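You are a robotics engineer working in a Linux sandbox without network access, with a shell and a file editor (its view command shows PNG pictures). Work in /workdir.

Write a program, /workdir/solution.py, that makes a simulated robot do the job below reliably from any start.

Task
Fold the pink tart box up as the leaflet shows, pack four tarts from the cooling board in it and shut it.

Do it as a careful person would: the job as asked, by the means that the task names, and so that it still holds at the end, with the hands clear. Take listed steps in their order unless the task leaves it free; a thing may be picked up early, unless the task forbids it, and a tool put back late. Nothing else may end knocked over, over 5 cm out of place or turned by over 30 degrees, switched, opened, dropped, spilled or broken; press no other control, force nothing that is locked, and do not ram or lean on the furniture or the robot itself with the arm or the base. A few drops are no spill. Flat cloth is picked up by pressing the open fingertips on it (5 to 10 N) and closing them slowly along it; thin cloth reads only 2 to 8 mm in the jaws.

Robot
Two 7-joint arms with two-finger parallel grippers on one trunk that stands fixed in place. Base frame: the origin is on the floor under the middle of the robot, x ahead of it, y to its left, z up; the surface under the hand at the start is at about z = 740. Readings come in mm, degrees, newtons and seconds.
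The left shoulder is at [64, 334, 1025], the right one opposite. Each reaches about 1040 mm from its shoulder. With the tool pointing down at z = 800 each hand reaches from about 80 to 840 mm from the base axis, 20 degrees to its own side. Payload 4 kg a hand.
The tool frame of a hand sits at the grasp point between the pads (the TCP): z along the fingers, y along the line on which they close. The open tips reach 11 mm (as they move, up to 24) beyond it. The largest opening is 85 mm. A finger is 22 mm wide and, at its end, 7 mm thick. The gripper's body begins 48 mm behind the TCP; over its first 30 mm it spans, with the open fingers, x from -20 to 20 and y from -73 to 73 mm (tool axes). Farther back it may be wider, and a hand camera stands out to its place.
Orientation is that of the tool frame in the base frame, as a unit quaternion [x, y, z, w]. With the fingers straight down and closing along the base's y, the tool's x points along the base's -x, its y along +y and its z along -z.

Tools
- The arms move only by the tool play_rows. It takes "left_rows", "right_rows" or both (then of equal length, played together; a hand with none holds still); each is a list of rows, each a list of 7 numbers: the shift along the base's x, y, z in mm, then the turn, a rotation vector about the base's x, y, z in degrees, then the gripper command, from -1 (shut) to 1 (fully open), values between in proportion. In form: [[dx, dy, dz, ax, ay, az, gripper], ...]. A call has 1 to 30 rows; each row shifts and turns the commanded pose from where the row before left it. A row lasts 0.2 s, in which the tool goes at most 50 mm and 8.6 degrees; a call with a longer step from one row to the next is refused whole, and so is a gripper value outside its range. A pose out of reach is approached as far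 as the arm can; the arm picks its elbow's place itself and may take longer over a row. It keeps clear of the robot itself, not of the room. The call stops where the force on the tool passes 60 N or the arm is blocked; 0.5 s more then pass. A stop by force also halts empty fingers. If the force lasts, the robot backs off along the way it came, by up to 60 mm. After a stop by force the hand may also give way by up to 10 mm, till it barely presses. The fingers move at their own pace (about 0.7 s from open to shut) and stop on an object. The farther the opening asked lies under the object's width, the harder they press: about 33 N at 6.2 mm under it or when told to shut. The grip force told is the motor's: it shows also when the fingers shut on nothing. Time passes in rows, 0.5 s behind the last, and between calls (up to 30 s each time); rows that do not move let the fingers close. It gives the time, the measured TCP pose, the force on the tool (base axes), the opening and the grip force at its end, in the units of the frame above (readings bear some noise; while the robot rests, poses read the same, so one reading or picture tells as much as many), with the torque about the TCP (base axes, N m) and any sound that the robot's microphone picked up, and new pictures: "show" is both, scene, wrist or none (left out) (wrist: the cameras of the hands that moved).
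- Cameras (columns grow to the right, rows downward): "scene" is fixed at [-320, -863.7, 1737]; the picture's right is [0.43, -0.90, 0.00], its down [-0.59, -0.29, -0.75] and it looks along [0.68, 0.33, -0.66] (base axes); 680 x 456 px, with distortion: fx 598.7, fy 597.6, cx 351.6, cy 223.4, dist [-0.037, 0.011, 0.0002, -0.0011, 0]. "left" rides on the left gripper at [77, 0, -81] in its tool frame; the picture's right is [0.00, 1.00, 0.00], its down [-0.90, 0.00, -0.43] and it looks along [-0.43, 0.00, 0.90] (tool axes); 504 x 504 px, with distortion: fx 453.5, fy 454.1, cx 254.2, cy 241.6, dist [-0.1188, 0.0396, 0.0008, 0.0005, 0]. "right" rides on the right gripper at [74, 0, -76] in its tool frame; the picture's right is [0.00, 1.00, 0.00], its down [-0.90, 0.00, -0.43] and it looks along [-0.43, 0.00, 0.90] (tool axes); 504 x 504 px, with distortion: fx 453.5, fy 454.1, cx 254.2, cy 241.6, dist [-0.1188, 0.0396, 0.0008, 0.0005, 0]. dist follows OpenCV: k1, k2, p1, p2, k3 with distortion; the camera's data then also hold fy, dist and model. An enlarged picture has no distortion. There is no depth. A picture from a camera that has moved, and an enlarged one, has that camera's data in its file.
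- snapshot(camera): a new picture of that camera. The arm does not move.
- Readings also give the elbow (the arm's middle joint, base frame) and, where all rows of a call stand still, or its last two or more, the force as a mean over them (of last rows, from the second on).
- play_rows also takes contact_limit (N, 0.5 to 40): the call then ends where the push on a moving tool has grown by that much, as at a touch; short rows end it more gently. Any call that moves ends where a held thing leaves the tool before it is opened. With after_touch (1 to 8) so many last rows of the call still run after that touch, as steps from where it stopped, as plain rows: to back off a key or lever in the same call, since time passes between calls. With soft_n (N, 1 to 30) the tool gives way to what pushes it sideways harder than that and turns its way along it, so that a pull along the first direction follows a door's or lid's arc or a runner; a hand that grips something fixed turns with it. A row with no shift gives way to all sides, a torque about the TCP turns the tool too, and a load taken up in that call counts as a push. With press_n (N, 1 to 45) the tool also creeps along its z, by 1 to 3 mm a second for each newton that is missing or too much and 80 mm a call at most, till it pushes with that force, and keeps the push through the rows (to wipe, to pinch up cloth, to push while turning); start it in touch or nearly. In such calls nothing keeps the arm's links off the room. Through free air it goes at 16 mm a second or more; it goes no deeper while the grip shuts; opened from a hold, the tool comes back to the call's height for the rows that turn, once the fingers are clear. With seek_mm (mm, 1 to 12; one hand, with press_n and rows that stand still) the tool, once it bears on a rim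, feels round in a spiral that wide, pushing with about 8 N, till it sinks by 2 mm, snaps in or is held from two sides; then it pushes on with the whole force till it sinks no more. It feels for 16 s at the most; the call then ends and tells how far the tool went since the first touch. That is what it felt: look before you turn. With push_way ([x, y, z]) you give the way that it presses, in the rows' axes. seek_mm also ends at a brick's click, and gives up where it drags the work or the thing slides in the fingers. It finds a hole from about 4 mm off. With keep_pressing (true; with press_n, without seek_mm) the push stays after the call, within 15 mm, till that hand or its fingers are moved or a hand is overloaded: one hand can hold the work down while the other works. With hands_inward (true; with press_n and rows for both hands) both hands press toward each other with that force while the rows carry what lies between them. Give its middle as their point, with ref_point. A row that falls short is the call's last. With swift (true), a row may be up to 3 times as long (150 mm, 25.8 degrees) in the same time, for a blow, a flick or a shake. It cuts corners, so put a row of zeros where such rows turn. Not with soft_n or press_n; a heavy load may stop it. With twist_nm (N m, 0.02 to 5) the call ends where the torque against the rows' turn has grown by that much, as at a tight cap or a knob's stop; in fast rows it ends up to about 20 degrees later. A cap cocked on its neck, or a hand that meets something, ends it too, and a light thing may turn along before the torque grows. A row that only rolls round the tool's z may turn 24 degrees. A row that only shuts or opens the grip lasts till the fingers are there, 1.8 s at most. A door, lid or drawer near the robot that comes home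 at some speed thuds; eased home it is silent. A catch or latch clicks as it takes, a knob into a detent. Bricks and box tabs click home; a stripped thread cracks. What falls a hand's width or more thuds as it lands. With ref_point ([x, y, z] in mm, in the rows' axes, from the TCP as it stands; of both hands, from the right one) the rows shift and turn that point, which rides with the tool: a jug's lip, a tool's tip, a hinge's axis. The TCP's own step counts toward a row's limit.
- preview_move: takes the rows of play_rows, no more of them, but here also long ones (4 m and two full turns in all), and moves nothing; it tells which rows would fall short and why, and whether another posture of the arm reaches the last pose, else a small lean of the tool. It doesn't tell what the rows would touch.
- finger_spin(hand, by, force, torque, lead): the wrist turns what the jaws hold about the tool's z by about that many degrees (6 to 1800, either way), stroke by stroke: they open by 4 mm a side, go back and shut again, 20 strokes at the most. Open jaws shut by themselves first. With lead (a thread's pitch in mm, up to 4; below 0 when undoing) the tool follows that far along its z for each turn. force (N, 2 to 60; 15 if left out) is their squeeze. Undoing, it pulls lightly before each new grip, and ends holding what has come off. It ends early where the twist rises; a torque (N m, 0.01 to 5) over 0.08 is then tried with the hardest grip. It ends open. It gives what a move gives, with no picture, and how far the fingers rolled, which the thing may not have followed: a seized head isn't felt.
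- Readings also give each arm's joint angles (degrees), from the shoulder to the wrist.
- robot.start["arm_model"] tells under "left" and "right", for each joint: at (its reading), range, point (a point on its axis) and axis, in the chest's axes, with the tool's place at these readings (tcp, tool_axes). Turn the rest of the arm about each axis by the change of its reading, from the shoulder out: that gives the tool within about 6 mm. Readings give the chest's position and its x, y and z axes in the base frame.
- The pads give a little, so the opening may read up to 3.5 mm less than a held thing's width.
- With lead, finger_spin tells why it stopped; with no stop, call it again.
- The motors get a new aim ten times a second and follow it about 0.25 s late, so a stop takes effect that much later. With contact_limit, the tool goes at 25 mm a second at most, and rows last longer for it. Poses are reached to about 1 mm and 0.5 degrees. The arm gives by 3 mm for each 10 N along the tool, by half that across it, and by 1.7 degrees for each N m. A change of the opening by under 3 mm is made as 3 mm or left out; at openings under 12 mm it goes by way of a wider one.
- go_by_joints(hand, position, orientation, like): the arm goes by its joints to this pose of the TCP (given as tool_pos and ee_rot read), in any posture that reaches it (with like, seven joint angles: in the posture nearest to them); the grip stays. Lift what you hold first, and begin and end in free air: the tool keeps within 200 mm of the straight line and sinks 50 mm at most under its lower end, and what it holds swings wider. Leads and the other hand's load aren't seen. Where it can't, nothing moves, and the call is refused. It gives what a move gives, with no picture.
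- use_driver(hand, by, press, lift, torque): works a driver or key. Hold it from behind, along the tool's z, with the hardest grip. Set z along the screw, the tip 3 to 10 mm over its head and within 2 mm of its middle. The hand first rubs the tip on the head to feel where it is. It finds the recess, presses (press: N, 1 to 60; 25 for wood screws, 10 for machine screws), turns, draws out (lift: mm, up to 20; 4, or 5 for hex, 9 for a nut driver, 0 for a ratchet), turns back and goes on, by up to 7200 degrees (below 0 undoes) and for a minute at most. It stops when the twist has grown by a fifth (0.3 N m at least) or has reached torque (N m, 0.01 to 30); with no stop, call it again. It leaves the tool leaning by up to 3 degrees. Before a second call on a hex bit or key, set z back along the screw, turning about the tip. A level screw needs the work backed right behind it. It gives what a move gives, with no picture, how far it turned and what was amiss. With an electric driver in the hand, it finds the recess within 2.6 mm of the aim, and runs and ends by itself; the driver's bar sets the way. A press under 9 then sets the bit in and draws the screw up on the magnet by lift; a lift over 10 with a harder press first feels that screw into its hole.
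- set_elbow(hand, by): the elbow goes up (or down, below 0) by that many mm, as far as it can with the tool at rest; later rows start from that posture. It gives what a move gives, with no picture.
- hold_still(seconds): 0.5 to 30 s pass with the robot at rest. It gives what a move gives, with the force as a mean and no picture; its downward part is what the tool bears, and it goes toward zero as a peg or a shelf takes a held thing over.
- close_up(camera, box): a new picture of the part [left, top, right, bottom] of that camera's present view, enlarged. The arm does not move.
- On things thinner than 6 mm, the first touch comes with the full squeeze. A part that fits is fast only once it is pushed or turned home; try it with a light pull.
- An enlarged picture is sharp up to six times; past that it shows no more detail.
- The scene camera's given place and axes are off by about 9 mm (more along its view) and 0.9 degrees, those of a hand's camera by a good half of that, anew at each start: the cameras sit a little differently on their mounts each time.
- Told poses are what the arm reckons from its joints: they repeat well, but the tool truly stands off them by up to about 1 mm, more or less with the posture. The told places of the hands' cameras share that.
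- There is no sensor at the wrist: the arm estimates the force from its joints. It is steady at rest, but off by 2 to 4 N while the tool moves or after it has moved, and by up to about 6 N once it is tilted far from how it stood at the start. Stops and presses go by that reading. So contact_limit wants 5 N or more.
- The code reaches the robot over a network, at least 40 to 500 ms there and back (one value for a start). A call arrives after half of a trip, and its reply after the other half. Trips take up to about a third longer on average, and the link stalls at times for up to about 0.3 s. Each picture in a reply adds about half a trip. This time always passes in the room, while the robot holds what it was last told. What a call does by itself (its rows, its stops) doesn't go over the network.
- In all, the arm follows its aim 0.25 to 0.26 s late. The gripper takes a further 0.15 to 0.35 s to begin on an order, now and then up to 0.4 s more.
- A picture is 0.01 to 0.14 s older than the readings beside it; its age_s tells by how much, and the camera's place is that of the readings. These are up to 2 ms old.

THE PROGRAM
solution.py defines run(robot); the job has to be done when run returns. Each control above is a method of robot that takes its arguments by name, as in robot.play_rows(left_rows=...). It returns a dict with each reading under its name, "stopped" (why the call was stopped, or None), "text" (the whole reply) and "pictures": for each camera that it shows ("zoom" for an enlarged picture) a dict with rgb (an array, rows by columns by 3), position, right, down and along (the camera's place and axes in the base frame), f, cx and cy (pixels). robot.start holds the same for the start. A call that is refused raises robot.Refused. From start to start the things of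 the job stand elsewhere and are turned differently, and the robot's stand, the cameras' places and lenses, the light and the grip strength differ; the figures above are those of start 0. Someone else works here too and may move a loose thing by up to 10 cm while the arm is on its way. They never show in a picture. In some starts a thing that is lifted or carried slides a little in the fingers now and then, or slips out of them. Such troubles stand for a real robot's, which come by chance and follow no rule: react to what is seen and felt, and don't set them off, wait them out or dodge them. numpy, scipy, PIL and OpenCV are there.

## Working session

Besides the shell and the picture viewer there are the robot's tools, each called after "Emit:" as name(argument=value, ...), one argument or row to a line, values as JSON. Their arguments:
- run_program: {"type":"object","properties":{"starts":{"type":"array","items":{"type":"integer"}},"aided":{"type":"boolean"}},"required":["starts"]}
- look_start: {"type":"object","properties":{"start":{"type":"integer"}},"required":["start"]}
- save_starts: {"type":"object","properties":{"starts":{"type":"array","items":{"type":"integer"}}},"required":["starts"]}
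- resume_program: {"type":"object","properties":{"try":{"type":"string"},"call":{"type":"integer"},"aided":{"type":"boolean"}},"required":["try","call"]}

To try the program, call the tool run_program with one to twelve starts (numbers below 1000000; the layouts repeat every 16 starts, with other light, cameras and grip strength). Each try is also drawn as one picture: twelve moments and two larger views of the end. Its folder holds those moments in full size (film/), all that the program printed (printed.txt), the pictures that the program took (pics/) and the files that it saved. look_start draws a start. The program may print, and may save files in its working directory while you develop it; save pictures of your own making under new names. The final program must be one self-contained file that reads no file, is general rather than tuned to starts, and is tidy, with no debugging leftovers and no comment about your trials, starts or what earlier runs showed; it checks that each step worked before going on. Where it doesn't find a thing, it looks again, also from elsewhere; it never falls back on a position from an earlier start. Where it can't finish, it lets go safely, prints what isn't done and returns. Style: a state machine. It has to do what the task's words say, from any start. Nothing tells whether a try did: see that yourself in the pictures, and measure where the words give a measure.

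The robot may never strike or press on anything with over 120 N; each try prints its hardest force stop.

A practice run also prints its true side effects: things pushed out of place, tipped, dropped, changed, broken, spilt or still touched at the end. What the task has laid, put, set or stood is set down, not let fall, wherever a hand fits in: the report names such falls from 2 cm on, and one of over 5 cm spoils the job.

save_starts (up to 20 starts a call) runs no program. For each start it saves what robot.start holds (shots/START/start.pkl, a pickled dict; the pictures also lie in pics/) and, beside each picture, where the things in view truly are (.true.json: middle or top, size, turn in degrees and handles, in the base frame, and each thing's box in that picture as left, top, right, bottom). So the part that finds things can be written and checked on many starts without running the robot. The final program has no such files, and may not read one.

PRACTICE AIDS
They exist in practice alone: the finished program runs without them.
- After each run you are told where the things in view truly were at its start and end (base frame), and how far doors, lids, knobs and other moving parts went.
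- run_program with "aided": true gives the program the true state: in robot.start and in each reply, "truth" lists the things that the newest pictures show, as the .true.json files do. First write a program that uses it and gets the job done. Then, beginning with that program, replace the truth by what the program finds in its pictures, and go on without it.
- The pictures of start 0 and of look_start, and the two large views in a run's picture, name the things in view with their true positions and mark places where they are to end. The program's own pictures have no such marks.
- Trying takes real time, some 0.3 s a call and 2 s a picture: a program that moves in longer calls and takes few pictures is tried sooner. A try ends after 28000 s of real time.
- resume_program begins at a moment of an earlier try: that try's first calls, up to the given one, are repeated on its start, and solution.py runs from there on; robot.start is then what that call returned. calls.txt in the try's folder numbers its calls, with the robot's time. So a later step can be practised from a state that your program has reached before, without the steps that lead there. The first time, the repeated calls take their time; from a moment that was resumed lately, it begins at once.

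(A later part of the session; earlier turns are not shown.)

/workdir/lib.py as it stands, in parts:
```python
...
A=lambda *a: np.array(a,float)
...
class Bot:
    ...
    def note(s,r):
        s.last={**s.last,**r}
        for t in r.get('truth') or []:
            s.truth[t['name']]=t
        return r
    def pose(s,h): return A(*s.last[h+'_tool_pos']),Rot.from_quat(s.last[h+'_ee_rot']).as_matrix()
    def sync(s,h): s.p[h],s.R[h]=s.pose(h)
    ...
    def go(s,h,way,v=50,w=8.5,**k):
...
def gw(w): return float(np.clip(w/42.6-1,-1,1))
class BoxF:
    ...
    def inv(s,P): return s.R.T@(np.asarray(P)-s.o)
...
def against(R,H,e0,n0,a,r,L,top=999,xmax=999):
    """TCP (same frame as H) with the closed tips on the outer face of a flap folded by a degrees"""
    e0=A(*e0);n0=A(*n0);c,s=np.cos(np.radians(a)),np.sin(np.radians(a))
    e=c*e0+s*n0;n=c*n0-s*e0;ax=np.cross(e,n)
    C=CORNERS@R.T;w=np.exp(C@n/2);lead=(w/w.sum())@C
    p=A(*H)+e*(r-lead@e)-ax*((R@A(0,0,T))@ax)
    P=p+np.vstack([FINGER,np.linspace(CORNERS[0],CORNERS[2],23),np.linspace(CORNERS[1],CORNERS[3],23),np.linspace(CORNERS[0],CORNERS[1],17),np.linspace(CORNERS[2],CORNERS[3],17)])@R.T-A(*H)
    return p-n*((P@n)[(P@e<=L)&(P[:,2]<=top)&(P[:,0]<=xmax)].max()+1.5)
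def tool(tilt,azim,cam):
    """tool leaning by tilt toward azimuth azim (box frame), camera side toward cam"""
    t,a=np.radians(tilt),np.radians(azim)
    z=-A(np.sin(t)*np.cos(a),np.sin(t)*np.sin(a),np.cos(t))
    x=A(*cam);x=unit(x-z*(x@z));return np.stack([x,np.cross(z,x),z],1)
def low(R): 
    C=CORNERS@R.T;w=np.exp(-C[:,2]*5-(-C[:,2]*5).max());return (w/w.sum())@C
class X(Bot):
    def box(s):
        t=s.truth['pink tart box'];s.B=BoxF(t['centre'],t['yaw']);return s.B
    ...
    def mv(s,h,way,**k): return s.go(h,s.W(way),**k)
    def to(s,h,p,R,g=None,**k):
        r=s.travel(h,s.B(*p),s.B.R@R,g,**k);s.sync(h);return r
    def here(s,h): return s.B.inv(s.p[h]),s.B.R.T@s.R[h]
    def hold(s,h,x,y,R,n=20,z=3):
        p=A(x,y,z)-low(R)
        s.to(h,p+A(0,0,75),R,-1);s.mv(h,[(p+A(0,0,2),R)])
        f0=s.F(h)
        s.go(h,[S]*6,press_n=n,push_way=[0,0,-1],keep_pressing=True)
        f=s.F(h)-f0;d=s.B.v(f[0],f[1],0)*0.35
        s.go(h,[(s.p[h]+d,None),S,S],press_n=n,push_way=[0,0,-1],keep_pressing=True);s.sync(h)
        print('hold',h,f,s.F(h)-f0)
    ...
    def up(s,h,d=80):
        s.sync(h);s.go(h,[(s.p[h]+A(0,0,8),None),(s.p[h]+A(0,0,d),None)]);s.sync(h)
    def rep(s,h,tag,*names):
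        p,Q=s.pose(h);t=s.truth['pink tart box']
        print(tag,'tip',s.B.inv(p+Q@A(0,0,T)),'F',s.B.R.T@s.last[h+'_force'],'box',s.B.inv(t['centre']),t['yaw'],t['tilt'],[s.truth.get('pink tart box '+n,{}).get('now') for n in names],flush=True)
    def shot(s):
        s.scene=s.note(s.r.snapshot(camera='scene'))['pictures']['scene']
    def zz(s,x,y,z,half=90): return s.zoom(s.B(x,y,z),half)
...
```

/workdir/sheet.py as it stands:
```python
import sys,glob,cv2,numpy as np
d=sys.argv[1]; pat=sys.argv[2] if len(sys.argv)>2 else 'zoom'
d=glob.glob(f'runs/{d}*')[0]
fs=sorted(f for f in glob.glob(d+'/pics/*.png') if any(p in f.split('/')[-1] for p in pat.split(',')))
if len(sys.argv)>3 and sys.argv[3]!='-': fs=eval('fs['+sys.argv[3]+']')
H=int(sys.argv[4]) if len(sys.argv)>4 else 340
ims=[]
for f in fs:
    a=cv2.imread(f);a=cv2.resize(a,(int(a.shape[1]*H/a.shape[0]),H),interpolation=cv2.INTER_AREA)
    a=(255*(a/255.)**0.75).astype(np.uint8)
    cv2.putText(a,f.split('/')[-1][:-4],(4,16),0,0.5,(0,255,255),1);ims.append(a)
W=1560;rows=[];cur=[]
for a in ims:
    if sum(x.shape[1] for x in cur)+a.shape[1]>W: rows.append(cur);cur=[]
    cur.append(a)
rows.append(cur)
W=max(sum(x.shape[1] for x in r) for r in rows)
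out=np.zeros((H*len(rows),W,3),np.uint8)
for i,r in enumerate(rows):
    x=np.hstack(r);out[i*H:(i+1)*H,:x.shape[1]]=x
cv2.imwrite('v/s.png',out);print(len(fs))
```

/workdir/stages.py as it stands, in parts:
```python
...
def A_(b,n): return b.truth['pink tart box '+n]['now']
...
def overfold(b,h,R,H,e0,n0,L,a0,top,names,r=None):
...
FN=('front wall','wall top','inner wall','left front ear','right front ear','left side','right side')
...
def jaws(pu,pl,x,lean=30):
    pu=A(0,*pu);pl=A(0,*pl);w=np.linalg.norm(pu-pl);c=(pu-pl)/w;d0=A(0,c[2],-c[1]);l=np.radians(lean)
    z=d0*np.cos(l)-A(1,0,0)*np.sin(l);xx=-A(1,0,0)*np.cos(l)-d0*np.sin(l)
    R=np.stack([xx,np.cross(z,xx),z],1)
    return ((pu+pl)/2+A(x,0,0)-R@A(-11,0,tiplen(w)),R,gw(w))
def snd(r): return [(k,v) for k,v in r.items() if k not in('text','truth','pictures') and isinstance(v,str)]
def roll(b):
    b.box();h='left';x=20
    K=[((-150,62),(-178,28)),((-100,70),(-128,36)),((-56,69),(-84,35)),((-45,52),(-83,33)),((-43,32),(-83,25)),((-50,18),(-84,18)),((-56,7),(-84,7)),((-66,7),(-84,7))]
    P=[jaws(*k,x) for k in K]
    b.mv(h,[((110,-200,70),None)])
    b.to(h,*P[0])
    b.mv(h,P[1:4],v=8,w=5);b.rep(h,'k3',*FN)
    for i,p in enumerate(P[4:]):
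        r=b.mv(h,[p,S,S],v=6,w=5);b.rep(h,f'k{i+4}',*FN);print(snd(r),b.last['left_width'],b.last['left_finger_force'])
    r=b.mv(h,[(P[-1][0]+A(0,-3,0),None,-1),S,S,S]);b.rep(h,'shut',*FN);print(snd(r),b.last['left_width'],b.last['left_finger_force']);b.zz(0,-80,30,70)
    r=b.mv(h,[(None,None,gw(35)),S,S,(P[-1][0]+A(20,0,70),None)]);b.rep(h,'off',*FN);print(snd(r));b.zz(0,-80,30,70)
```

Emit:
resume_program(
  try="026_start4",
  call=80,
  aided=true,
)

```text
start 4: the program ran to its end; ended at 186 s after 12 calls; force stops 0; side effects: tart box is still touched; picture: runs/027_start4/film.png
truly, at the start (base frame, mm): pink tart box middle [597.0, -400.0, 741.0], turned 146.0 degrees; tart middle [779.0, -252.0, 759.0], turned -81.0 degrees; pink tart box inside top [596.0, -401.0, 743.0], turned 146.0 degrees; tart middle [815.0, -327.0, 759.0], turned -44.0 degrees; tart middle [743.0, -177.0, 759.0], turned -118.0 degrees; tart middle [707.0, -102.0, 759.0], turned -155.0 degrees; pink tart box lid middle [484.0, -566.0, 741.0], turned to 0.0 degrees (shut 90.0, open 0.0); pink tart box left lid wing middle [556.0, -618.0, 741.0], turned to 0.0 degrees (shut 90.0, open 0.0); pink tart box lid flap middle [431.0, -643.0, 741.0], turned to 0.0 degrees (shut 90.0, open 0.0); pink tart box right lid wing middle [409.0, -519.0, 741.0], turned to 0.0 degrees (shut 90.0, open 0.0); pink tart box back wall middle [539.0, -485.0, 741.0], turned to -0.0 degrees (shut 90.0, open 0.0); pink tart box left back ear middle [621.0, -540.0, 741.0], turned to 0.0 degrees (shut 90.0, open 0.0); pink tart box right back ear middle [459.0, -430.0, 741.0], turned to 0.0 degrees (shut 90.0, open 0.0); crate end middle [287.0, -731.0, 810.0], turned -135.0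 degrees; tart box leaflet middle [754.0, -706.0, 873.0], turned -119.0 degrees; pink tart box left side middle [679.0, -455.0, 741.0], turned to 0.0 degrees (shut 90.0, open 0.0)
truly, at the end (base frame, mm): pink tart box middle [472.0, -289.0, 741.0], turned 132.0 degrees; tart middle [779.0, -252.0, 759.0], turned -81.0 degrees; pink tart box inside top [471.0, -290.0, 743.0], turned 132.0 degrees; tart middle [815.0, -327.0, 759.0], turned -44.0 degrees; tart middle [743.0, -177.0, 759.0], turned -118.0 degrees; tart middle [707.0, -102.0, 759.0], turned -155.0 degrees; pink tart box left back ear middle [446.0, -382.0, 763.0], turned to 81.2 degrees (shut 90.0, open 0.0); pink tart box left side middle [523.0, -345.0, 763.0], turned to 90.1 degrees (shut 90.0, open 0.0); pink tart box inner wall middle [537.0, -230.0, 793.0], turned to 40.8 degrees (shut 90.0, open 0.0); pink tart box back wall middle [395.0, -358.0, 741.0], turned to 0.3 degrees (shut 90.0, open 0.0); pink tart box right front ear middle [498.0, -198.0, 763.0], turned to 86.5 degrees (shut 90.0, open 0.0); pink tart box wall top middle [551.0, -217.0, 779.0], turned to 55.1 degrees (shut 90.0, open 0.0); pink tart box right back ear middle [374.0, -306.0, 763.0], turned to 75.5 degrees (shut 90.0, open 0.0); pink tart box front wall middle [542.0, -225.0, 759.0], turned to 52.1 degrees (shut 90.0, open 0.0); pink tart box right side middle [420.0, -232.0, 763.0], turned to 89.1 degrees (shut 90.0, open 0.0); pink tart box lid middle [323.0, -424.0, 742.0], turned to -0.3 degrees (shut 90.0, open 0.0)
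truly, parts that move: pink tart box lid turns from 90 (shut) to 0 (open) degrees: 0 at the start, -0.3 to 0 on the way, -0.3 at the end; pink tart box left lid wing turns from 90 (shut) to 0 (open) degrees: 0 at the start, 0 to 0 on the way, 0 at the end; pink tart box lid flap turns from 90 (shut) to 0 (open) degrees: 0 at the start, 0 to 0 on the way, 0 at the end; pink tart box right lid wing turns from 90 (shut) to 0 (open) degrees: 0 at the start, 0 to 0 on the way, -0 at the end; pink tart box back wall turns from 90 (shut) to 0 (open) degrees: -0 at the start, -0 to 0.4 on the way, 0.3 at the end; pink tart box left back ear turns from 90 (shut) to 0 (open) degrees: 0 at the start, 0 to 81.2 on the way, 81.2 at the end; pink tart box right back ear turns from 90 (shut) to 0 (open) degrees: 0 at the start, 0 to 75.8 on the way, 75.5 at the end; pink tart box left side turns from 90 (shut) to 0 (open) degrees: 0 at the start, 0 to 90.3 on the way, 90.1 at the end
k3 tip [  7.5 -66.8  48. ] F [-0.4 -3.7  2.4] box [0. 0. 1.] 132.0 0 [91.2, 62.4, 11.5, 99.1, 99.5, 84.0, 84.4]
k4 tip [  6.4 -63.6  41.3] F [ 1.3 -3.5  8.7] box [0. 0. 1.] 132.0 0 [91.0, 64.1, 35.0, 98.6, 98.5, 85.2, 85.2]
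[] 43.2 5.2
STOP left stopped in row 4 (left hand): the held thing left the tool; the commanded pose is now the measured one
k5 tip [  8.1 -66.   26.5] F [-2.4 -1.8 -1.9] box [0. 0. 1.] 132.0 0 [90.6, 96.5, 33.6, 91.3, 91.3, 90.3, 90.3]
[('stopped', 'stopped in row 4 (left hand): the held thing left the tool; the commanded pose is now the measured one'), ('stopped in row 4 (left hand)', 'the held thing left the tool; the commanded pose is now the measured one')] 33.9 2.1
k6 tip [  9.2 -68.6  15.7] F [-1.8 -0.2  1.6] box [0. 0. 1.] 132.0 0 [90.5, 97.8, 50.6, 89.9, 89.9, 90.3, 90.3]
[] 28.8 1.4
k7 tip [  9.7 -72.2  14.5] F [-2.2  0.7  1.3] box [0. 0. 1.] 132.0 0 [88.5, 96.0, 62.2, 89.5, 89.5, 90.3, 90.3]
[] 23.0 12.5
shut tip [  9.7 -73.8  15.3] F [-2.4  3.2  2.9] box [0. 0. 1.] 132.0 0 [88.4, 86.8, 76.0, 89.5, 89.5, 90.3, 90.3]
[] 20.5 20.5
off tip [ 30.4 -74.2  83.4] F [-2.  -1.  -1.7] box [0. 0. 1.] 132.0 0 [52.1, 55.1, 40.8, 87.2, 86.5, 90.1, 89.1]
[]
```

```bash
cd /workdir && python3 sheet.py 027 zoom -2: 500; tail -13 runs/027_start4/calls.txt | tr '\n' ';'
```

```text
2
80 164.0 s play_rows;81 164.1 s snapshot;82 165.2 s play_rows;83 168.2 s play_rows;84 172.4 s play_rows;85 174.2 s play_rows;86 176.5 s play_rows;87 178.6 s play_rows;88 180.4 s play_rows;89 181.8 s play_rows;90 182.0 s close_up;91 185.6 s play_rows;92 185.7 s close_up;
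```

View /workdir/v/s.png

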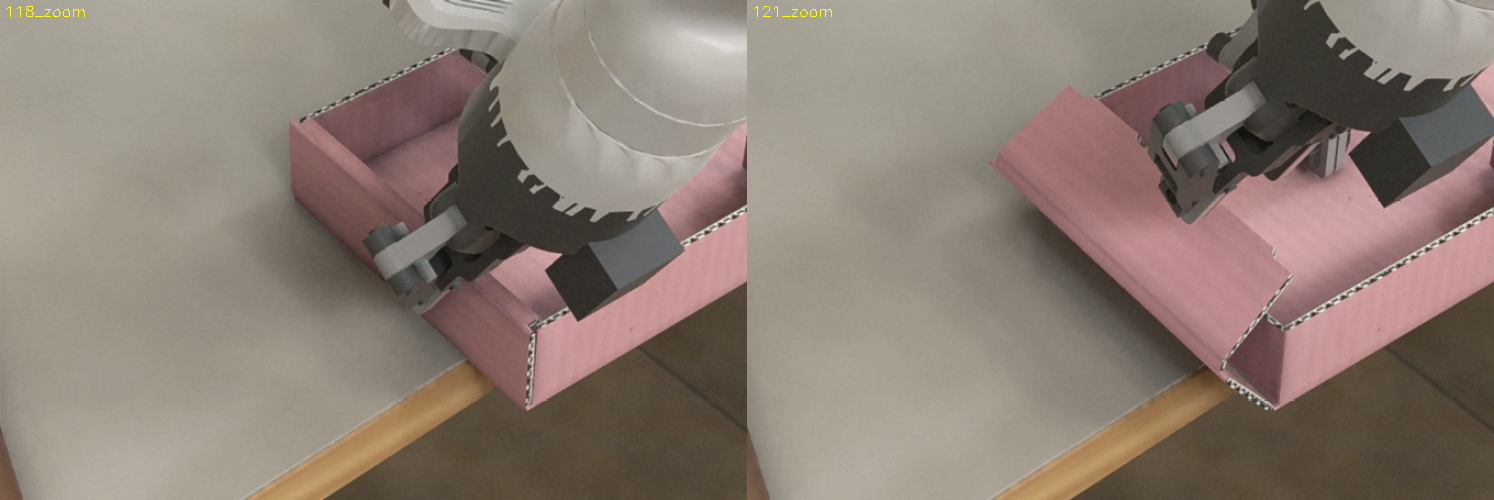

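```bash
cd /workdir && cat > solution.py <<'EOF'
import sys
sys.path.insert(0,'/workdir')
from stages import *
def run(robot):
    b=X(robot);b.shot();b.box();h='left';b.g[h]=-1
    x=20
    def rp(t,r): b.rep(h,t,*FN);print(snd(r),b.last['left_width'],b.last['left_finger_force'])
    r=b.mv(h,[S]*10);rp('wait',r)
    for t,w in((6,18),(12,14),(18,11),(5,10),(0,10)):
        c,s=np.cos(np.radians(t)),np.sin(np.radians(t))
        p,R,_=jaws((-84+w*c,8+w*s),(-84,8),x)
        r=b.mv(h,[(p,R,-1),S,S,S],v=3,w=2);rp(t,r)
    r=b.mv(h,[(None,None,gw(35)),S,S,(p+A(20,0,70),None)]);rp('off',r);b.zz(0,-80,30,70)
EOF
```

```text
(no output)
```

Emit:
resume_program(
  try="027_start4",
  call=89,
  aided=true,
)

```text
start 4: the program ran to its end; ended at 198 s after 9 calls; force stops 0; side effects: tart box is still touched; picture: runs/028_start4/film.png
truly, at the start (base frame, mm): pink tart box middle [597.0, -400.0, 741.0], turned 146.0 degrees; tart middle [779.0, -252.0, 759.0], turned -81.0 degrees; pink tart box inside top [596.0, -401.0, 743.0], turned 146.0 degrees; tart middle [815.0, -327.0, 759.0], turned -44.0 degrees; tart middle [743.0, -177.0, 759.0], turned -118.0 degrees; tart middle [707.0, -102.0, 759.0], turned -155.0 degrees; pink tart box lid middle [484.0, -566.0, 741.0], turned to 0.0 degrees (shut 90.0, open 0.0); pink tart box left lid wing middle [556.0, -618.0, 741.0], turned to 0.0 degrees (shut 90.0, open 0.0); pink tart box lid flap middle [431.0, -643.0, 741.0], turned to 0.0 degrees (shut 90.0, open 0.0); pink tart box right lid wing middle [409.0, -519.0, 741.0], turned to 0.0 degrees (shut 90.0, open 0.0); pink tart box back wall middle [539.0, -485.0, 741.0], turned to -0.0 degrees (shut 90.0, open 0.0); pink tart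 box left back ear middle [621.0, -540.0, 741.0], turned to 0.0 degrees (shut 90.0, open 0.0); pink tart box right back ear middle [459.0, -430.0, 741.0], turned to 0.0 degrees (shut 90.0, open 0.0); crate end middle [287.0, -731.0, 810.0], turned -135.0 degrees; tart box leaflet middle [754.0, -706.0, 873.0], turned -119.0 degrees; pink tart box left side middle [679.0, -455.0, 741.0], turned to 0.0 degrees (shut 90.0, open 0.0)
truly, at the end (base frame, mm): pink tart box middle [472.0, -288.0, 741.0], turned 132.0 degrees; tart middle [779.0, -252.0, 759.0], turned -81.0 degrees; pink tart box inside top [471.0, -289.0, 743.0], turned 132.0 degrees; tart middle [815.0, -327.0, 759.0], turned -44.0 degrees; tart middle [743.0, -177.0, 759.0], turned -118.0 degrees; tart middle [707.0, -102.0, 759.0], turned -155.0 degrees; pink tart box left back ear middle [446.0, -381.0, 763.0], turned to 81.1 degrees (shut 90.0, open 0.0); pink tart box left side middle [524.0, -345.0, 763.0], turned to 90.2 degrees (shut 90.0, open 0.0); pink tart box wall top middle [531.0, -235.0, 785.0], turned to 75.5 degrees (shut 90.0, open 0.0); pink tart box right front ear middle [498.0, -199.0, 763.0], turned to 89.6 degrees (shut 90.0, open 0.0); pink tart box back wall middle [396.0, -357.0, 741.0], turned to 0.3 degrees (shut 90.0, open 0.0); pink tart box inner wall middle [528.0, -238.0, 765.0], turned to 103.2 degrees (shut 90.0, open 0.0); pink tart box front wall middle [533.0, -233.0, 763.0], turned to 89.5 degrees (shut 90.0, open 0.0); pink tart box right back ear middle [374.0, -305.0, 763.0], turned to 75.5 degrees (shut 90.0, open 0.0); pink tart box right side middle [421.0, -231.0, 763.0], turned to 90.2 degrees (shut 90.0, open 0.0); pink tart box lid middle [323.0,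 -423.0, 742.0], turned to -0.3 degrees (shut 90.0, open 0.0)
truly, parts that move: pink tart box lid turns from 90 (shut) to 0 (open) degrees: 0 at the start, -0.3 to 0 on the way, -0.3 at the end; pink tart box left lid wing turns from 90 (shut) to 0 (open) degrees: 0 at the start, 0 to 0 on the way, 0 at the end; pink tart box lid flap turns from 90 (shut) to 0 (open) degrees: 0 at the start, 0 to 0 on the way, 0 at the end; pink tart box right lid wing turns from 90 (shut) to 0 (open) degrees: 0 at the start, 0 to 0 on the way, 0 at the end; pink tart box back wall turns from 90 (shut) to 0 (open) degrees: -0 at the start, -0 to 0.3 on the way, 0.3 at the end; pink tart box left back ear turns from 90 (shut) to 0 (open) degrees: 0 at the start, 0 to 81.2 on the way, 81.1 at the end; pink tart box right back ear turns from 90 (shut) to 0 (open) degrees: 0 at the start, 0 to 75.5 on the way, 75.5 at the end; pink tart box left side turns from 90 (shut) to 0 (open) degrees: 0 at the start, 0 to 90.3 on the way, 90.2 at the end
wait tip [  9.8 -74.3  15. ] F [-2.9  2.2  2.7] box [0. 0. 1.] 132.0 0 [88.6, 83.3, 81.0, None, 89.5, 90.3, 90.3]
[] 19.2 18.4
6 tip [  9.8 -77.6  15.6] F [-2.4  1.2  3.3] box [0. 0. 1.] 132.0 0 [89.4, 70.4, 104.4, None, 89.6, 90.3, 90.2]
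[] 12.5 21.6
12 tip [ 10.  -77.3  15.4] F [-3.2  6.4  2.6] box [ 0.7 -0.7  1. ] 132.0 0 [89.1, 68.5, 104.1, None, 89.5, 90.3, 90.2]
[] 14.4 23.2
18 tip [  9.8 -76.5  15.6] F [-2.8 10.2  2.4] box [ 0.7 -0.7  1. ] 132.0 0 [88.6, 65.9, 101.2, None, 89.5, 90.3, 90.2]
[] 17.9 23.2
5 tip [ 10.2 -78.6  15.8] F [-0.9  4.6  4.7] box [ 0.7 -0.7  1. ] 132.0 0 [89.6, 70.2, 106.7, None, 89.6, 90.3, 90.2]
[] 11.2 19.9
0 tip [ 10.2 -79.6  15.7] F [-3.9  2.   2.3] box [ 0.7 -0.7  1. ] 132.0 0 [90.1, 71.5, 108.7, None, 89.7, 90.3, 90.2]
[] 9.6 15.1
off tip [ 32.1 -83.8  80.7] F [-0.6 -0.8  0.2] box [ 0.7 -0.7  1. ] 132.0 0 [89.6, 75.4, 103.3, None, 89.6, 90.2, 90.2]
[] 35.5 0.0
```

```bash
cd /workdir
cat >> stages.py <<'EOF'
LN=('back wall','lid','lid flap','left lid wing','right lid wing')
def heard(r): return [l for l in r['text'].split('\n') if any(k in l for k in('sound','heard','click','micro'))]
def seat(b):
    b.box();h='left';R=tool(30,0,(0,0,1))
    p=A(0,-78,47)-low(R)
    b.to(h,p+A(0,0,25),R,-1);b.mv(h,[(p,R)])
    r=b.go(h,[S]*10,press_n=14,push_way=[0,0,-1]);b.rep(h,'seat',*FN);print(heard(r))
    b.up(h,50);b.rep(h,'off',*FN)
def friction_lift(b,H,e0,L,name,R,top,side):
    h='right';H=A(*H);e0=A(*e0)
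    edge=lambda r,z:H*A(1,1,0)+e0*(r+11)+A(0,0,z+T)
    def arc(a,d): return edge(L*np.cos(np.radians(a))-d,z0-1+L*np.sin(np.radians(a))-a/15)
    b.to(h,edge(L+8,70),R,-1);b.to(h,edge(L+8,8),R)
    b.mv(h,[(edge(L+8,-3),R),S],v=6)
    z0=b.B.inv(b.pose(h)[0])[2]-T
    b.mv(h,[(edge(L+8,z0-1),R),(arc(0,1),R),(arc(0,7),R),S],v=5);b.rep(h,'loaded',name)
    b.mv(h,[(arc(a,7),R) for a in (3,7,12,18,24,32,40,48)]+[S],v=8);b.rep(h,'lifted',name)
    assert A_(b,name)>20
    side=A(*side)
    b.mv(h,[(edge(L+8,24),R),(edge(L+8,5)+side,R)]);b.box()
    b.mv(h,[(arc(a,3)+side+A(0,0,-6),R) for a in range(24,73,8)],v=10)
    p=overfold(b,h,R,H+side,e0,(0,0,1),L,92,top,(name,))
    b.mv(h,[(p+e0*25+A(0,0,50),R)]);b.rep(h,'rest',name)
def wings(b,top=135,ftop=135):
    b.box();b.up('right',110);b.mv('left',[((150,60,130),None)])
    b.hold('right',-20,225,V,28);b.box()
    h='left';R=tool(50,0,(0,0,1));H=(72,195,1.5)
    at=lambda a:against(R,H,(1,0,0),(0,0,1),a,28,35)
    b.to(h,at(0)+A(50,0,100),R,-1);b.mv(h,[(at(-10)+A(35,0,0),R),(at(-10),R)])
    p=overfold(b,h,R,H,(1,0,0),(0,0,1),35,0,top,('right lid wing',))
    b.mv(h,[(p+A(40,0,80),R)]);b.rep(h,'rest','right lid wing')
    b.up('right',110);b.mv('right',[((-130,225,110),None)])
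    b.box();b.hold('left',5,170,tool(40,0,(0,0,1)),32);b.box()
    friction_lift(b,(-72,200,1.5),(-1,0,0),35,'left lid wing',V,top,(0,35,0))
    friction_lift(b,(-10,277.7,1.5),(0,1,0),35,'lid flap',tool(0,0,(0,1,0)),ftop,(-10,0,0))
    b.zz(0,200,20,100)
EOF
cat > solution.py <<'EOF'
import sys
sys.path.insert(0,'/workdir')
from stages import *
def run(robot):
    b=X(robot);b.shot();seat(b);wings(b)
EOF
tail -1 runs/028_start4/calls.txt
```

```text
98 198.3 s close_up
```

Emit:
resume_program(
  try="028_start4",
  call=98,
  aided=true,
)

```text
start 4: the program crashed; ended at 254 s after 33 calls; force stops 0; side effects: tart box lid is still touched; tart box left dust is still touched; picture: runs/029_start4/film.png
truly, at the start (base frame, mm): pink tart box middle [597.0, -400.0, 741.0], turned 146.0 degrees; tart middle [779.0, -252.0, 759.0], turned -81.0 degrees; pink tart box inside top [596.0, -401.0, 743.0], turned 146.0 degrees; tart middle [815.0, -327.0, 759.0], turned -44.0 degrees; tart middle [743.0, -177.0, 759.0], turned -118.0 degrees; tart middle [707.0, -102.0, 759.0], turned -155.0 degrees; pink tart box lid middle [484.0, -566.0, 741.0], turned to 0.0 degrees (shut 90.0, open 0.0); pink tart box left lid wing middle [556.0, -618.0, 741.0], turned to 0.0 degrees (shut 90.0, open 0.0); pink tart box lid flap middle [431.0, -643.0, 741.0], turned to 0.0 degrees (shut 90.0, open 0.0); pink tart box right lid wing middle [409.0, -519.0, 741.0], turned to 0.0 degrees (shut 90.0, open 0.0); pink tart box back wall middle [539.0, -485.0, 741.0], turned to -0.0 degrees (shut 90.0, open 0.0); pink tart box left back ear middle [621.0, -540.0, 741.0], turned to 0.0 degrees (shut 90.0, open 0.0); pink tart box right back ear middle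 [459.0, -430.0, 741.0], turned to 0.0 degrees (shut 90.0, open 0.0); crate end middle [287.0, -731.0, 810.0], turned -135.0 degrees; tart box leaflet middle [754.0, -706.0, 873.0], turned -119.0 degrees; pink tart box left side middle [679.0, -455.0, 741.0], turned to 0.0 degrees (shut 90.0, open 0.0)
truly, at the end (base frame, mm): pink tart box middle [473.0, -291.0, 742.0], turned 132.0 degrees; tart middle [779.0, -252.0, 759.0], turned -81.0 degrees; pink tart box inside top [471.0, -292.0, 743.0], turned 132.0 degrees; tart middle [815.0, -327.0, 759.0], turned -44.0 degrees; tart middle [743.0, -177.0, 759.0], turned -118.0 degrees; tart middle [707.0, -102.0, 759.0], turned -155.0 degrees; pink tart box lid middle [324.0, -426.0, 741.0], turned to 0.3 degrees (shut 90.0, open 0.0); pink tart box left lid wing middle [378.0, -490.0, 753.0], turned to 44.2 degrees (shut 90.0, open 0.0); pink tart box right lid wing middle [271.0, -372.0, 757.0], turned to 77.6 degrees (shut 90.0, open 0.0); pink tart box back wall middle [396.0, -360.0, 741.0], turned to -0.2 degrees (shut 90.0, open 0.0); pink tart box right back ear middle [375.0, -309.0, 763.0], turned to 75.5 degrees (shut 90.0, open 0.0); pink tart box left back ear middle [447.0, -385.0, 763.0], turned to 81.1 degrees (shut 90.0, open 0.0); pink tart box lid flap middle [254.0, -489.0, 741.0], turned to 0.2 degrees (shut 90.0, open 0.0); pink tart box right side middle [421.0, -234.0, 763.0], turned to 90.1 degrees (shut 90.0, open 0.0); pink tart box left side middle [524.0, -348.0, 763.0], turned to 90.2 degrees (shut 90.0, open 0.0); pink tart box inner wall middle [528.0, -241.0, 764.0], turned to 96.1 degrees (shut 90.0, open 0.0)
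truly, parts that move: pink tart box lid turns from 90 (shut) to 0 (open) degrees: 0 at the start, -0.3 to 0.3 on the way, 0.3 at the end; pink tart box left lid wing turns from 90 (shut) to 0 (open) degrees: 0 at the start, 0 to 44.2 on the way, 44.2 at the end; pink tart box lid flap turns from 90 (shut) to 0 (open) degrees: 0 at the start, 0 to 0.2 on the way, 0.2 at the end; pink tart box right lid wing turns from 90 (shut) to 0 (open) degrees: 0 at the start, 0 to 133.2 on the way, 77.6 at the end; pink tart box back wall turns from 90 (shut) to 0 (open) degrees: -0 at the start, -0.3 to 0.3 on the way, -0.2 at the end; pink tart box left back ear turns from 90 (shut) to 0 (open) degrees: 0 at the start, 0 to 81.2 on the way, 81.1 at the end; pink tart box right back ear turns from 90 (shut) to 0 (open) degrees: 0 at the start, 0 to 75.5 on the way, 75.5 at the end; pink tart box left side turns from 90 (shut) to 0 (open) degrees: 0 at the start, 0 to 90.3 on the way, 90.2 at the end
seat tip [-10.8 -77.6  50.8] F [ 5.5 -1.4 13.8] box [0. 0. 1.] 132.0 0 [90.6, 82.7, 96.2, None, 90.0, 90.2, 90.1]
['heard: click, click']
off tip [ -8.9 -79.2  85.9] F [-1.  -2.3 -1.3] box [0. 0. 1.] 132.0 0 [89.4, 82.9, 96.1, None, 89.6, 90.2, 90.1]
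hold right [ 1.   0.2 26.8] [ 1.2  0.5 29.6]
f=4.0 felt 133.2 tip [ 50.6 196.   27.3] F [ 5.1 -0.7 -1.7] box [0. 0. 2.] 132.0 0 [130.5]
f=6.7 felt 134.5 tip [ 50.2 195.9  27. ] F [ 5.6 -0.8 -1.2] box [0. 0. 2.] 132.0 0 [131.3]
f=7.4 felt 135.1 tip [ 49.9 196.   26.9] F [ 5.4 -0.9 -1.3] box [0. 0. 2.] 132.0 0 [132.0]
f=7.3 felt 136.5 tip [ 49.4 196.3  26.6] F [ 5.4 -0.7 -1.4] box [-0.7 -0.7  2. ] 132.0 0 [133.2]
f=5.0 felt 134.9 tip [ 49.7 196.1  27.3] F [ 3.9 -0.7 -1.6] box [-0.7 -0.7  2. ] 132.0 0 [131.5]
f=5.2 felt 136.0 tip [ 49.1 196.1  27.2] F [ 4.4 -0.8 -1.7] box [-0.7 -0.7  2. ] 132.0 0 [132.3]
rest tip [132.1 195.   97.2] F [-0.8 -1.3 -2.2] box [-0.7 -0.7  2. ] 132.0 0 [77.6]
hold left [11.9 -5.3 31.4] [ 3.7 -1.3 31.6]
loaded tip [-118.1  200.3   -0.4] F [-11.8   2.3   1.7] box [0. 0. 2.] 132.0 0 [None]
lifted tip [-108.8  200.6   23.9] F [-13.5   3.3   3.7] box [0. 0. 2.] 132.0 0 [None]
Traceback (most recent call last):
  File "solution.py", line 5, in run
    b=X(robot);b.shot();seat(b);wings(b)
                                ~~~~~^^^
  File "/workdir/stages.py", line 129, in wings
    friction_lift(b,(-72,200,1.5),(-1,0,0),35,'left lid wing',V,top,(0,35,0))
    ~~~~~~~~~~~~~^^^^^^^^^^^^^^^^^^^^^^^^^^^^^^^^^^^^^^^^^^^^^^^^^^^^^^^^^^^^
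  File "/workdir/stages.py", line 113, in friction_lift
    assert A_(b,name)>20
           ~~^^^^^^^^
  File "/workdir/stages.py", line 3, in A_
    def A_(b,n): return b.truth['pink tart box '+n]['now']
                        ~~~~~~~^^^^^^^^^^^^^^^^^^^^
KeyError: 'pink tart box left lid wing'
```

```bash
cd /workdir
tail -9 runs/029_start4/calls.txt | tr '\n' ';'; python3 - <<'EOF'
s=open('stages.py').read()
s=s.replace("def A_(b,n): return b.truth['pink tart box '+n]['now']","def A_(b,n): return b.truth.get('pink tart box '+n,{}).get('now',99)")
s=s.replace("    b.box();b.hold('left',5,170,tool(40,0,(0,0,1)),32);b.box()\n","    b.box();b.hold('left',5,170,tool(40,0,(0,0,1)),32);wings2(b,top,ftop)\ndef wings2(b,top=135,ftop=135):\n    b.box()\n")
s+='''
def back_up(b):
    b.box();b.mv('right',[((-100,200,150),None)]);b.up('left',80);b.mv('left',[((130,120,130),None)])
    b.to('right',(-100,0,150),V);b.box();b.hold('right',-20,-25,V,28);b.box()
    h='left';R=tool(50,0,(0,0,1))
    def at(a):
        x=np.interp(a,[35,70],[63,55])
        return against(R,(x,81.6,1.5),(0,1,0),(0,0,1),a,np.interp(a,[0,60],[36,34]),200,xmax=77-x)
    b.to(h,at(0)+A(70,0,70),R,-1);b.mv(h,[(at(-8)+A(50,0,0),R),(at(-8),R)]);b.rep(h,'under',*LN)
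    b.mv(h,[(at(a),R) for a in np.linspace(0,96,13)],v=9);b.note(b.r.hold_still(seconds=5));b.rep(h,'peak',*LN);b.zz(0,80,80,130)
    b.mv(h,[(at(a),R) for a in (70,45)]+[(at(45)+A(60,10,0),R)]);b.sync(h);b.rep(h,'rest',*LN);b.zz(0,80,80,130)
'''
open('stages.py','w').write(s)
EOF
cat > solution.py <<'EOF'
import sys
sys.path.insert(0,'/workdir')
from stages import *
def run(robot):
    b=X(robot);b.shot();wings2(b);back_up(b)
EOF
```

```text
123 241.5 s play_rows;124 242.7 s play_rows;125 244.5 s play_rows;126 245.7 s play_rows;127 247.3 s play_rows;128 248.4 s play_rows;129 249.6 s play_rows;130 251.4 s play_rows;131 253.8 s play_rows;
```

Emit:
resume_program(
  try="029_start4",
  call=126,
  aided=true,
)

```text
start 4: the program ran to its end; ended at 327 s after 49 calls; force stops 0; side effects: tart box is still touched; picture: runs/030_start4/film.png
truly, at the start (base frame, mm): pink tart box middle [597.0, -400.0, 741.0], turned 146.0 degrees; tart middle [779.0, -252.0, 759.0], turned -81.0 degrees; pink tart box inside top [596.0, -401.0, 743.0], turned 146.0 degrees; tart middle [815.0, -327.0, 759.0], turned -44.0 degrees; tart middle [743.0, -177.0, 759.0], turned -118.0 degrees; tart middle [707.0, -102.0, 759.0], turned -155.0 degrees; pink tart box lid middle [484.0, -566.0, 741.0], turned to 0.0 degrees (shut 90.0, open 0.0); pink tart box left lid wing middle [556.0, -618.0, 741.0], turned to 0.0 degrees (shut 90.0, open 0.0); pink tart box lid flap middle [431.0, -643.0, 741.0], turned to 0.0 degrees (shut 90.0, open 0.0); pink tart box right lid wing middle [409.0, -519.0, 741.0], turned to 0.0 degrees (shut 90.0, open 0.0); pink tart box back wall middle [539.0, -485.0, 741.0], turned to -0.0 degrees (shut 90.0, open 0.0);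 pink tart box left back ear middle [621.0, -540.0, 741.0], turned to 0.0 degrees (shut 90.0, open 0.0); pink tart box right back ear middle [459.0, -430.0, 741.0], turned to 0.0 degrees (shut 90.0, open 0.0); crate end middle [287.0, -731.0, 810.0], turned -135.0 degrees; tart box leaflet middle [754.0, -706.0, 873.0], turned -119.0 degrees; pink tart box left side middle [679.0, -455.0, 741.0], turned to 0.0 degrees (shut 90.0, open 0.0)
truly, at the end (base frame, mm): pink tart box middle [483.0, -284.0, 741.0], turned 129.0 degrees; tart middle [779.0, -252.0, 759.0], turned -81.0 degrees; pink tart box inside top [482.0, -285.0, 743.0], turned 129.0 degrees; tart middle [815.0, -327.0, 759.0], turned -44.0 degrees; tart middle [743.0, -177.0, 759.0], turned -118.0 degrees; tart middle [707.0, -102.0, 759.0], turned -155.0 degrees; pink tart box inner wall middle [540.0, -236.0, 764.0], turned to 96.2 degrees (shut 90.0, open 0.0); pink tart box left side middle [532.0, -343.0, 763.0], turned to 88.6 degrees (shut 90.0, open 0.0); pink tart box wall top middle [543.0, -234.0, 785.0], turned to 82.7 degrees (shut 90.0, open 0.0); pink tart box front wall middle [546.0, -232.0, 763.0], turned to 89.4 degrees (shut 90.0, open 0.0); pink tart box right front ear middle [511.0, -196.0, 764.0], turned to 89.9 degrees (shut 90.0, open 0.0); pink tart box right lid wing middle [298.0, -339.0, 819.0], turned to 77.5 degrees (shut 90.0, open 0.0); pink tart box right side middle [434.0, -224.0, 763.0], turned to 88.5 degrees (shut 90.0, open 0.0); pink tart box left back ear middle [454.0, -377.0, 763.0], turned to 82.4 degrees (shut 90.0, open 0.0); pink tart box right back ear middle [386.0, -295.0, 763.0], turned to 82.2 degrees (shut 90.0, open 0.0); pink tart box back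 wall middle [406.0, -348.0, 753.0], turned to 31.9 degrees (shut 90.0, open 0.0)
truly, parts that move: pink tart box lid turns from 90 (shut) to 0 (open) degrees: 0 at the start, -1.3 to 3.5 on the way, 3.5 at the end; pink tart box left lid wing turns from 90 (shut) to 0 (open) degrees: 0 at the start, 0 to 137.7 on the way, 78.3 at the end; pink tart box lid flap turns from 90 (shut) to 0 (open) degrees: 0 at the start, 0 to 135.4 on the way, 78.6 at the end; pink tart box right lid wing turns from 90 (shut) to 0 (open) degrees: 0 at the start, 0 to 133.2 on the way, 77.5 at the end; pink tart box back wall turns from 90 (shut) to 0 (open) degrees: -0 at the start, -0.3 to 83.4 on the way, 31.9 at the end; pink tart box left back ear turns from 90 (shut) to 0 (open) degrees: 0 at the start, 0 to 88.9 on the way, 82.4 at the end; pink tart box right back ear turns from 90 (shut) to 0 (open) degrees: 0 at the start, 0 to 88.9 on the way, 82.2 at the end; pink tart box left side turns from 90 (shut) to 0 (open) degrees: 0 at the start, 0 to 90.2 on the way, 88.6 at the end
loaded tip [-118.3  199.9   -0.1] F [-12.5   0.9   0.4] box [0. 0. 2.] 132.0 0 [1.0]
lifted tip [-108.3  200.1   24.8] F [-14.    2.9   4.7] box [0. 0. 2.] 132.0 0 [45.7]
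f=4.0 felt 130.1 tip [-66.1 234.4  24. ] F [-5.1  0.7  2.9] box [0. 0. 2.] 132.0 0 [129.7]
f=11.4 felt 138.1 tip [-62.8 234.4  21.8] F [-4.8 -1.1  0.9] box [0. 0. 2.] 132.0 0 [137.7]
f=6.8 felt 136.6 tip [-63.3 234.4  22.3] F [-2.5 -1.3  1.3] box [0. 0. 2.] 132.0 0 [136.1]
f=4.3 felt 135.0 tip [-63.9 234.4  22.8] F [-2.1  0.5  1.5] box [0. 0. 2.] 132.0 0 [134.6]
f=4.3 felt 135.0 tip [-63.9 234.4  22.8] F [-1.9  0.5  1.5] box [0. 0. 2.] 132.0 0 [134.6]
f=4.2 felt 134.9 tip [-63.9 234.4  22.8] F [-1.9  0.5  1.5] box [0. 0. 2.] 132.0 0 [134.6]
rest tip [-123.7  233.8   74.5] F [-1.7 -0.7 -0.9] box [0. 0. 2.] 132.0 0 [78.4]
loaded tip [-10.1 323.6  -0.5] F [-0.5 14.4  8.1] box [0. 0. 2.] 132.0 0 [0.1]
lifted tip [-11.1 311.5  23. ] F [-4.3 11.   1.8] box [ 0.1 -1.4  2. ] 132.0 0 [48.6]
f=4.0 felt 137.0 tip [-19.7 269.5  21.5] F [-1.2  3.5  1.2] box [0. 0. 2.] 132.0 0 [135.4]
f=0.9 felt 134.4 tip [-19.7 270.6  22.2] F [-0.1  1.4  1.7] box [0. 0. 2.] 132.0 0 [133.1]
f=1.9 felt 134.4 tip [-19.7 270.6  22.2] F [0.  1.2 1.7] box [0. 0. 2.] 132.0 0 [133.1]
f=2.9 felt 135.4 tip [-19.9 270.2  21.9] F [-0.6  1.7  1.5] box [0. 0. 2.] 132.0 0 [134.0]
f=2.2 felt 135.4 tip [-19.9 270.2  21.9] F [-0.9  1.8  1.4] box [0. 0. 2.] 132.0 0 [134.1]
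f=1.6 felt 135.4 tip [-19.9 270.2  21.9] F [-1.2  1.8  1.4] box [0. 0. 2.] 132.0 0 [134.1]
rest tip [-19.6 330.8  74.2] F [-2.3  0.4 -0.2] box [0. 0. 2.] 132.0 0 [78.6]
hold right [ 1.9  7.6 28.1] [ 0.6  3.4 26.5]
under tip [ 63.8 109.3 -31.5] F [-0.1 -0.7 -2.3] box [0. 0. 1.] 131.0 0 [0.1, -0.1, 78.6, 78.3, 77.6]
peak tip [56.3 89.2 39.3] F [-0.3  0.4  0.5] box [ -5.  -10.3   1. ] 129.0 0 [83.4, 3.5, 78.6, 78.3, 77.5]
rest tip [121.6 135.6   4.8] F [-1.5 -2.5 -3. ] box [ -5.  -10.3   1. ] 129.0 0 [31.9, 3.5, 78.6, 78.3, 77.5]
```

```bash
cd /workdir && python3 sheet.py 030 zoom -3: 345; tail -24 runs/030_start4/calls.txt | tr '\n' ';'
```

```text
3
152 288.5 s play_rows;153 289.7 s play_rows;154 290.9 s play_rows;155 292.1 s play_rows;156 293.3 s play_rows;157 295.9 s hold_still;158 297.4 s play_rows;159 298.4 s play_rows;160 298.4 s close_up;161 300.7 s play_rows;162 302.1 s play_rows;163 303.3 s play_rows;164 306.4 s play_rows;165 307.8 s play_rows;166 309.6 s play_rows;167 311.4 s play_rows;168 312.6 s play_rows;169 313.9 s play_rows;170 316.0 s play_rows;171 319.9 s play_rows;172 325.5 s hold_still;173 325.6 s close_up;174 327.0 s play_rows;175 327.1 s close_up;
```

View /workdir/v/s.png

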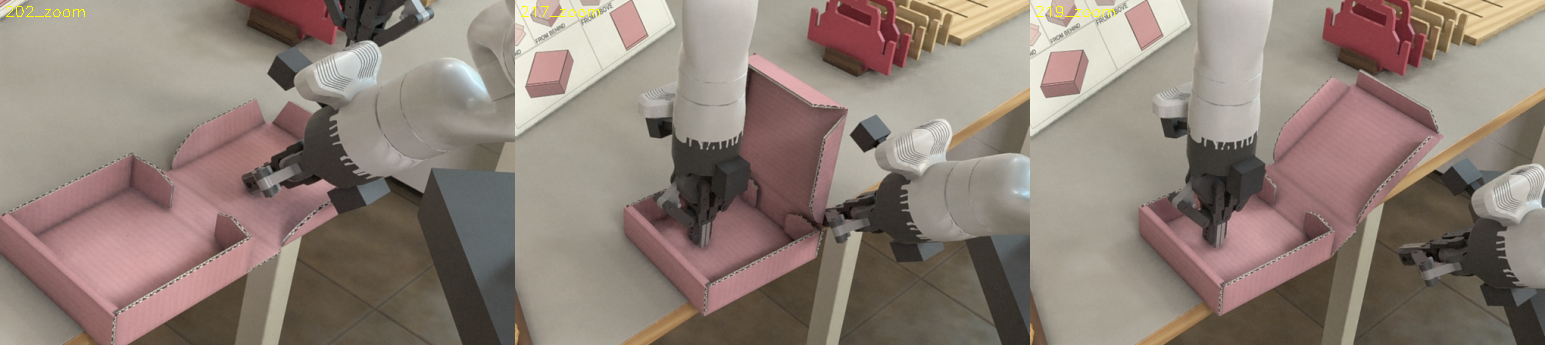

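```bash
cd /workdir && cat >> stages.py <<'EOF'
def close(b):
    b.box();b.up('right',170);b.mv('right',[((-100,60,260),None)])
    h='left';p,R,_=jaws((-60,22),(-96,22),46,45)
    b.mv(h,[((170,0,130),None)])
    b.to(h,p-R[:,2]*60,R,gw(36));b.mv(h,[(p,R),(None,None,-1),S]);b.rep(h,'pinch',*LN);print(b.last['left_width'])
    b.box();h='right';R=tool(20,90,(-1,0,0))
    a0=A_(b,'back wall')
    at1=lambda a:against(R,(0,81.6,1.5),(0,1,0),(0,0,1),a,178,198)
    at2=lambda a:against(R,(0,81.6,44.6),(0,0,1),(0,-1,0),a,np.interp(a,[0,80],[135,125]),155)
    b.to(h,at1(a0)+A(0,20,110),R,-1);b.mv(h,[(at1(a0)+A(0,20,0),R)])
    for a1 in(60,90):
        b.mv(h,[(at1(a),R) for a in np.linspace(a0,a1,7)],v=20);b.rep(h,a1,*LN);a0=a1
    a0=0
    for a1 in(20,35,50):
        b.mv(h,[(at2(a),R) for a in np.linspace(a0,a1,4)],v=15);b.rep(h,a1,*LN);a0=a1
    b.zz(0,0,60,100)
    b.mv('left',[(None,None,gw(30)),S,S,(p-b.here('left')[1][:,2]*70,None)]);b.rep(h,'free',*LN)
    for a1 in(62,70,75,78):
        b.mv(h,[(at2(a),R) for a in np.linspace(a0,a1,3)],v=10);b.rep(h,a1,*LN);a0=a1
    b.zz(0,0,40,80)
EOF
cat > solution.py <<'EOF'
import sys
sys.path.insert(0,'/workdir')
from stages import *
def run(robot):
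    b=X(robot);b.shot();close(b)
EOF
```

```text
(no output)
```

Emit:
resume_program(
  try="030_start4",
  call=175,
  aided=true,
)

```text
start 4: the program ran to its end; ended at 359 s after 20 calls; force stops 0; side effects: tart box lid is still touched; tart box right dust is still touched; picture: runs/031_start4/film.png
truly, at the start (base frame, mm): pink tart box middle [597.0, -400.0, 741.0], turned 146.0 degrees; tart middle [779.0, -252.0, 759.0], turned -81.0 degrees; pink tart box inside top [596.0, -401.0, 743.0], turned 146.0 degrees; tart middle [815.0, -327.0, 759.0], turned -44.0 degrees; tart middle [743.0, -177.0, 759.0], turned -118.0 degrees; tart middle [707.0, -102.0, 759.0], turned -155.0 degrees; pink tart box lid middle [484.0, -566.0, 741.0], turned to 0.0 degrees (shut 90.0, open 0.0); pink tart box left lid wing middle [556.0, -618.0, 741.0], turned to 0.0 degrees (shut 90.0, open 0.0); pink tart box lid flap middle [431.0, -643.0, 741.0], turned to 0.0 degrees (shut 90.0, open 0.0); pink tart box right lid wing middle [409.0, -519.0, 741.0], turned to 0.0 degrees (shut 90.0, open 0.0); pink tart box back wall middle [539.0, -485.0, 741.0], turned to -0.0 degrees (shut 90.0, open 0.0); pink tart box left back ear middle [621.0, -540.0, 741.0], turned to 0.0 degrees (shut 90.0, open 0.0); pink tart box right back ear middle [459.0, -430.0, 741.0], turned to 0.0 degrees (shut 90.0, open 0.0); crate end middle [287.0, -731.0, 810.0], turned -135.0 degrees; tart box leaflet middle [754.0, -706.0, 873.0], turned -119.0 degrees; pink tart box left side middle [679.0, -455.0, 741.0], turned to 0.0 degrees (shut 90.0, open 0.0)
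truly, at the end (base frame, mm): pink tart box middle [535.0, -243.0, 741.0], turned 136.0 degrees; tart middle [779.0, -252.0, 759.0], turned -81.0 degrees; pink tart box inside top [534.0, -244.0, 743.0], turned 136.0 degrees; tart middle [815.0, -327.0, 759.0], turned -44.0 degrees; tart middle [743.0, -177.0, 759.0], turned -118.0 degrees; tart middle [707.0, -102.0, 759.0], turned -155.0 degrees; pink tart box lid middle [517.0, -262.0, 838.0], turned to 44.4 degrees (shut 90.0, open 0.0); pink tart box right lid wing middle [470.0, -199.0, 829.0], turned to 71.7 degrees (shut 90.0, open 0.0); pink tart box right side middle [480.0, -189.0, 763.0], turned to 88.0 degrees (shut 90.0, open 0.0); pink tart box lid flap middle [564.0, -213.0, 883.0], turned to 78.7 degrees (shut 90.0, open 0.0); pink tart box left lid wing middle [581.0, -306.0, 829.0], turned to 74.0 degrees (shut 90.0, open 0.0); pink tart box right front ear middle [554.0, -152.0, 764.0], turned to 90.1 degrees (shut 90.0, open 0.0); pink tart box back wall middle [479.0, -301.0, 763.0], turned to 90.9 degrees (shut 90.0, open 0.0); pink tart box left back ear middle [520.0, -334.0, 763.0], turned to 94.7 degrees (shut 90.0, open 0.0); pink tart box wall top middle [590.0, -187.0, 785.0], turned to 80.7 degrees (shut 90.0, open 0.0); pink tart box left side middle [591.0, -297.0, 763.0], turned to 88.2 degrees (shut 90.0, open 0.0)
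truly, parts that move: pink tart box lid turns from 90 (shut) to 0 (open) degrees: 0 at the start, -1.3 to 44.4 on the way, 44.4 at the end; pink tart box left lid wing turns from 90 (shut) to 0 (open) degrees: 0 at the start, 0 to 137.7 on the way, 74 at the end; pink tart box lid flap turns from 90 (shut) to 0 (open) degrees: 0 at the start, 0 to 135.4 on the way, 78.7 at the end; pink tart box right lid wing turns from 90 (shut) to 0 (open) degrees: 0 at the start, 0 to 77.6 on the way, 71.7 at the end; pink tart box back wall turns from 90 (shut) to 0 (open) degrees: -0 at the start, -0.2 to 90.9 on the way, 90.9 at the end; pink tart box left back ear turns from 90 (shut) to 0 (open) degrees: 0 at the start, 0 to 94.7 on the way, 94.7 at the end; pink tart box right back ear turns from 90 (shut) to 0 (open) degrees: 0 at the start, 0 to 94.4 on the way, 94.4 at the end; pink tart box left side turns from 90 (shut) to 0 (open) degrees: 0 at the start, 0 to 90.2 on the way, 88.2 at the end
pinch tip [ 36.3 -78.5  29.4] F [-0.5 -1.3 -1.6] box [0. 0. 2.] 129.0 0 [31.7, -0.3, 78.5, 78.2, 77.5]
9.6
60 tip [ -0.4 186.6 148.5] F [-2.1  0.6  0.7] box [ 0.8 -0.6  2. ] 129.0 0 [31.7, 3.6, 78.8, 78.2, 77.5]
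90 tip [ -0.7  91.9 176.2] F [-2.7  1.   1.1] box [ 0.8 -0.6  2. ] 129.0 0 [31.7, 7.8, 78.8, 78.2, 77.5]
20 tip [ -1.1  46.2 166.2] F [-1.9  1.9  1.6] box [ 0.8 -0.6  2. ] 129.0 0 [31.7, 17.9, 78.8, 78.2, 77.5]
35 tip [ -0.7  16.8 149.6] F [-2.3  1.2  2.1] box [ 0.8 -0.6  2. ] 129.0 0 [31.7, 32.7, 78.8, 78.2, 77.5]
50 tip [ -1.5  -6.9 130.7] F [-1.   5.3 12. ] box [ 0.4 -4.2  1. ] 129.0 0 [31.7, 44.3, 78.8, 77.5, 76.9]
free tip [ -1.   -8.  128.3] F [-1.6  1.8  7. ] box [ 0.3 -9.2  1. ] 130.0 0 [90.6, 44.2, 78.8, 76.4, 75.9]
62 tip [ -1.5 -25.  105.5] F [-3.1  0.5  4.2] box [  0.5 -51.9   2. ] 130.0 0 [90.6, 42.6, 78.7, 75.9, 75.1]
70 tip [ -3.8 -35.5 100.2] F [-1.3  7.3 23.1] box [  0.2 -63.3   1. ] 135.0 0 [90.6, 44.2, 78.7, 75.5, 73.8]
75 tip [ -4.4 -38.8  99.6] F [-0.2 14.5 39.8] box [ -0.9 -66.2   1. ] 136.0 0 [90.7, 44.4, 78.7, 74.8, 72.7]
78 tip [ -4.4 -39.5  99.2] F [ 1.7 19.9 52.1] box [ -0.9 -66.2   1. ] 136.0 0 [90.9, 44.4, 78.7, 74.1, 71.8]
```

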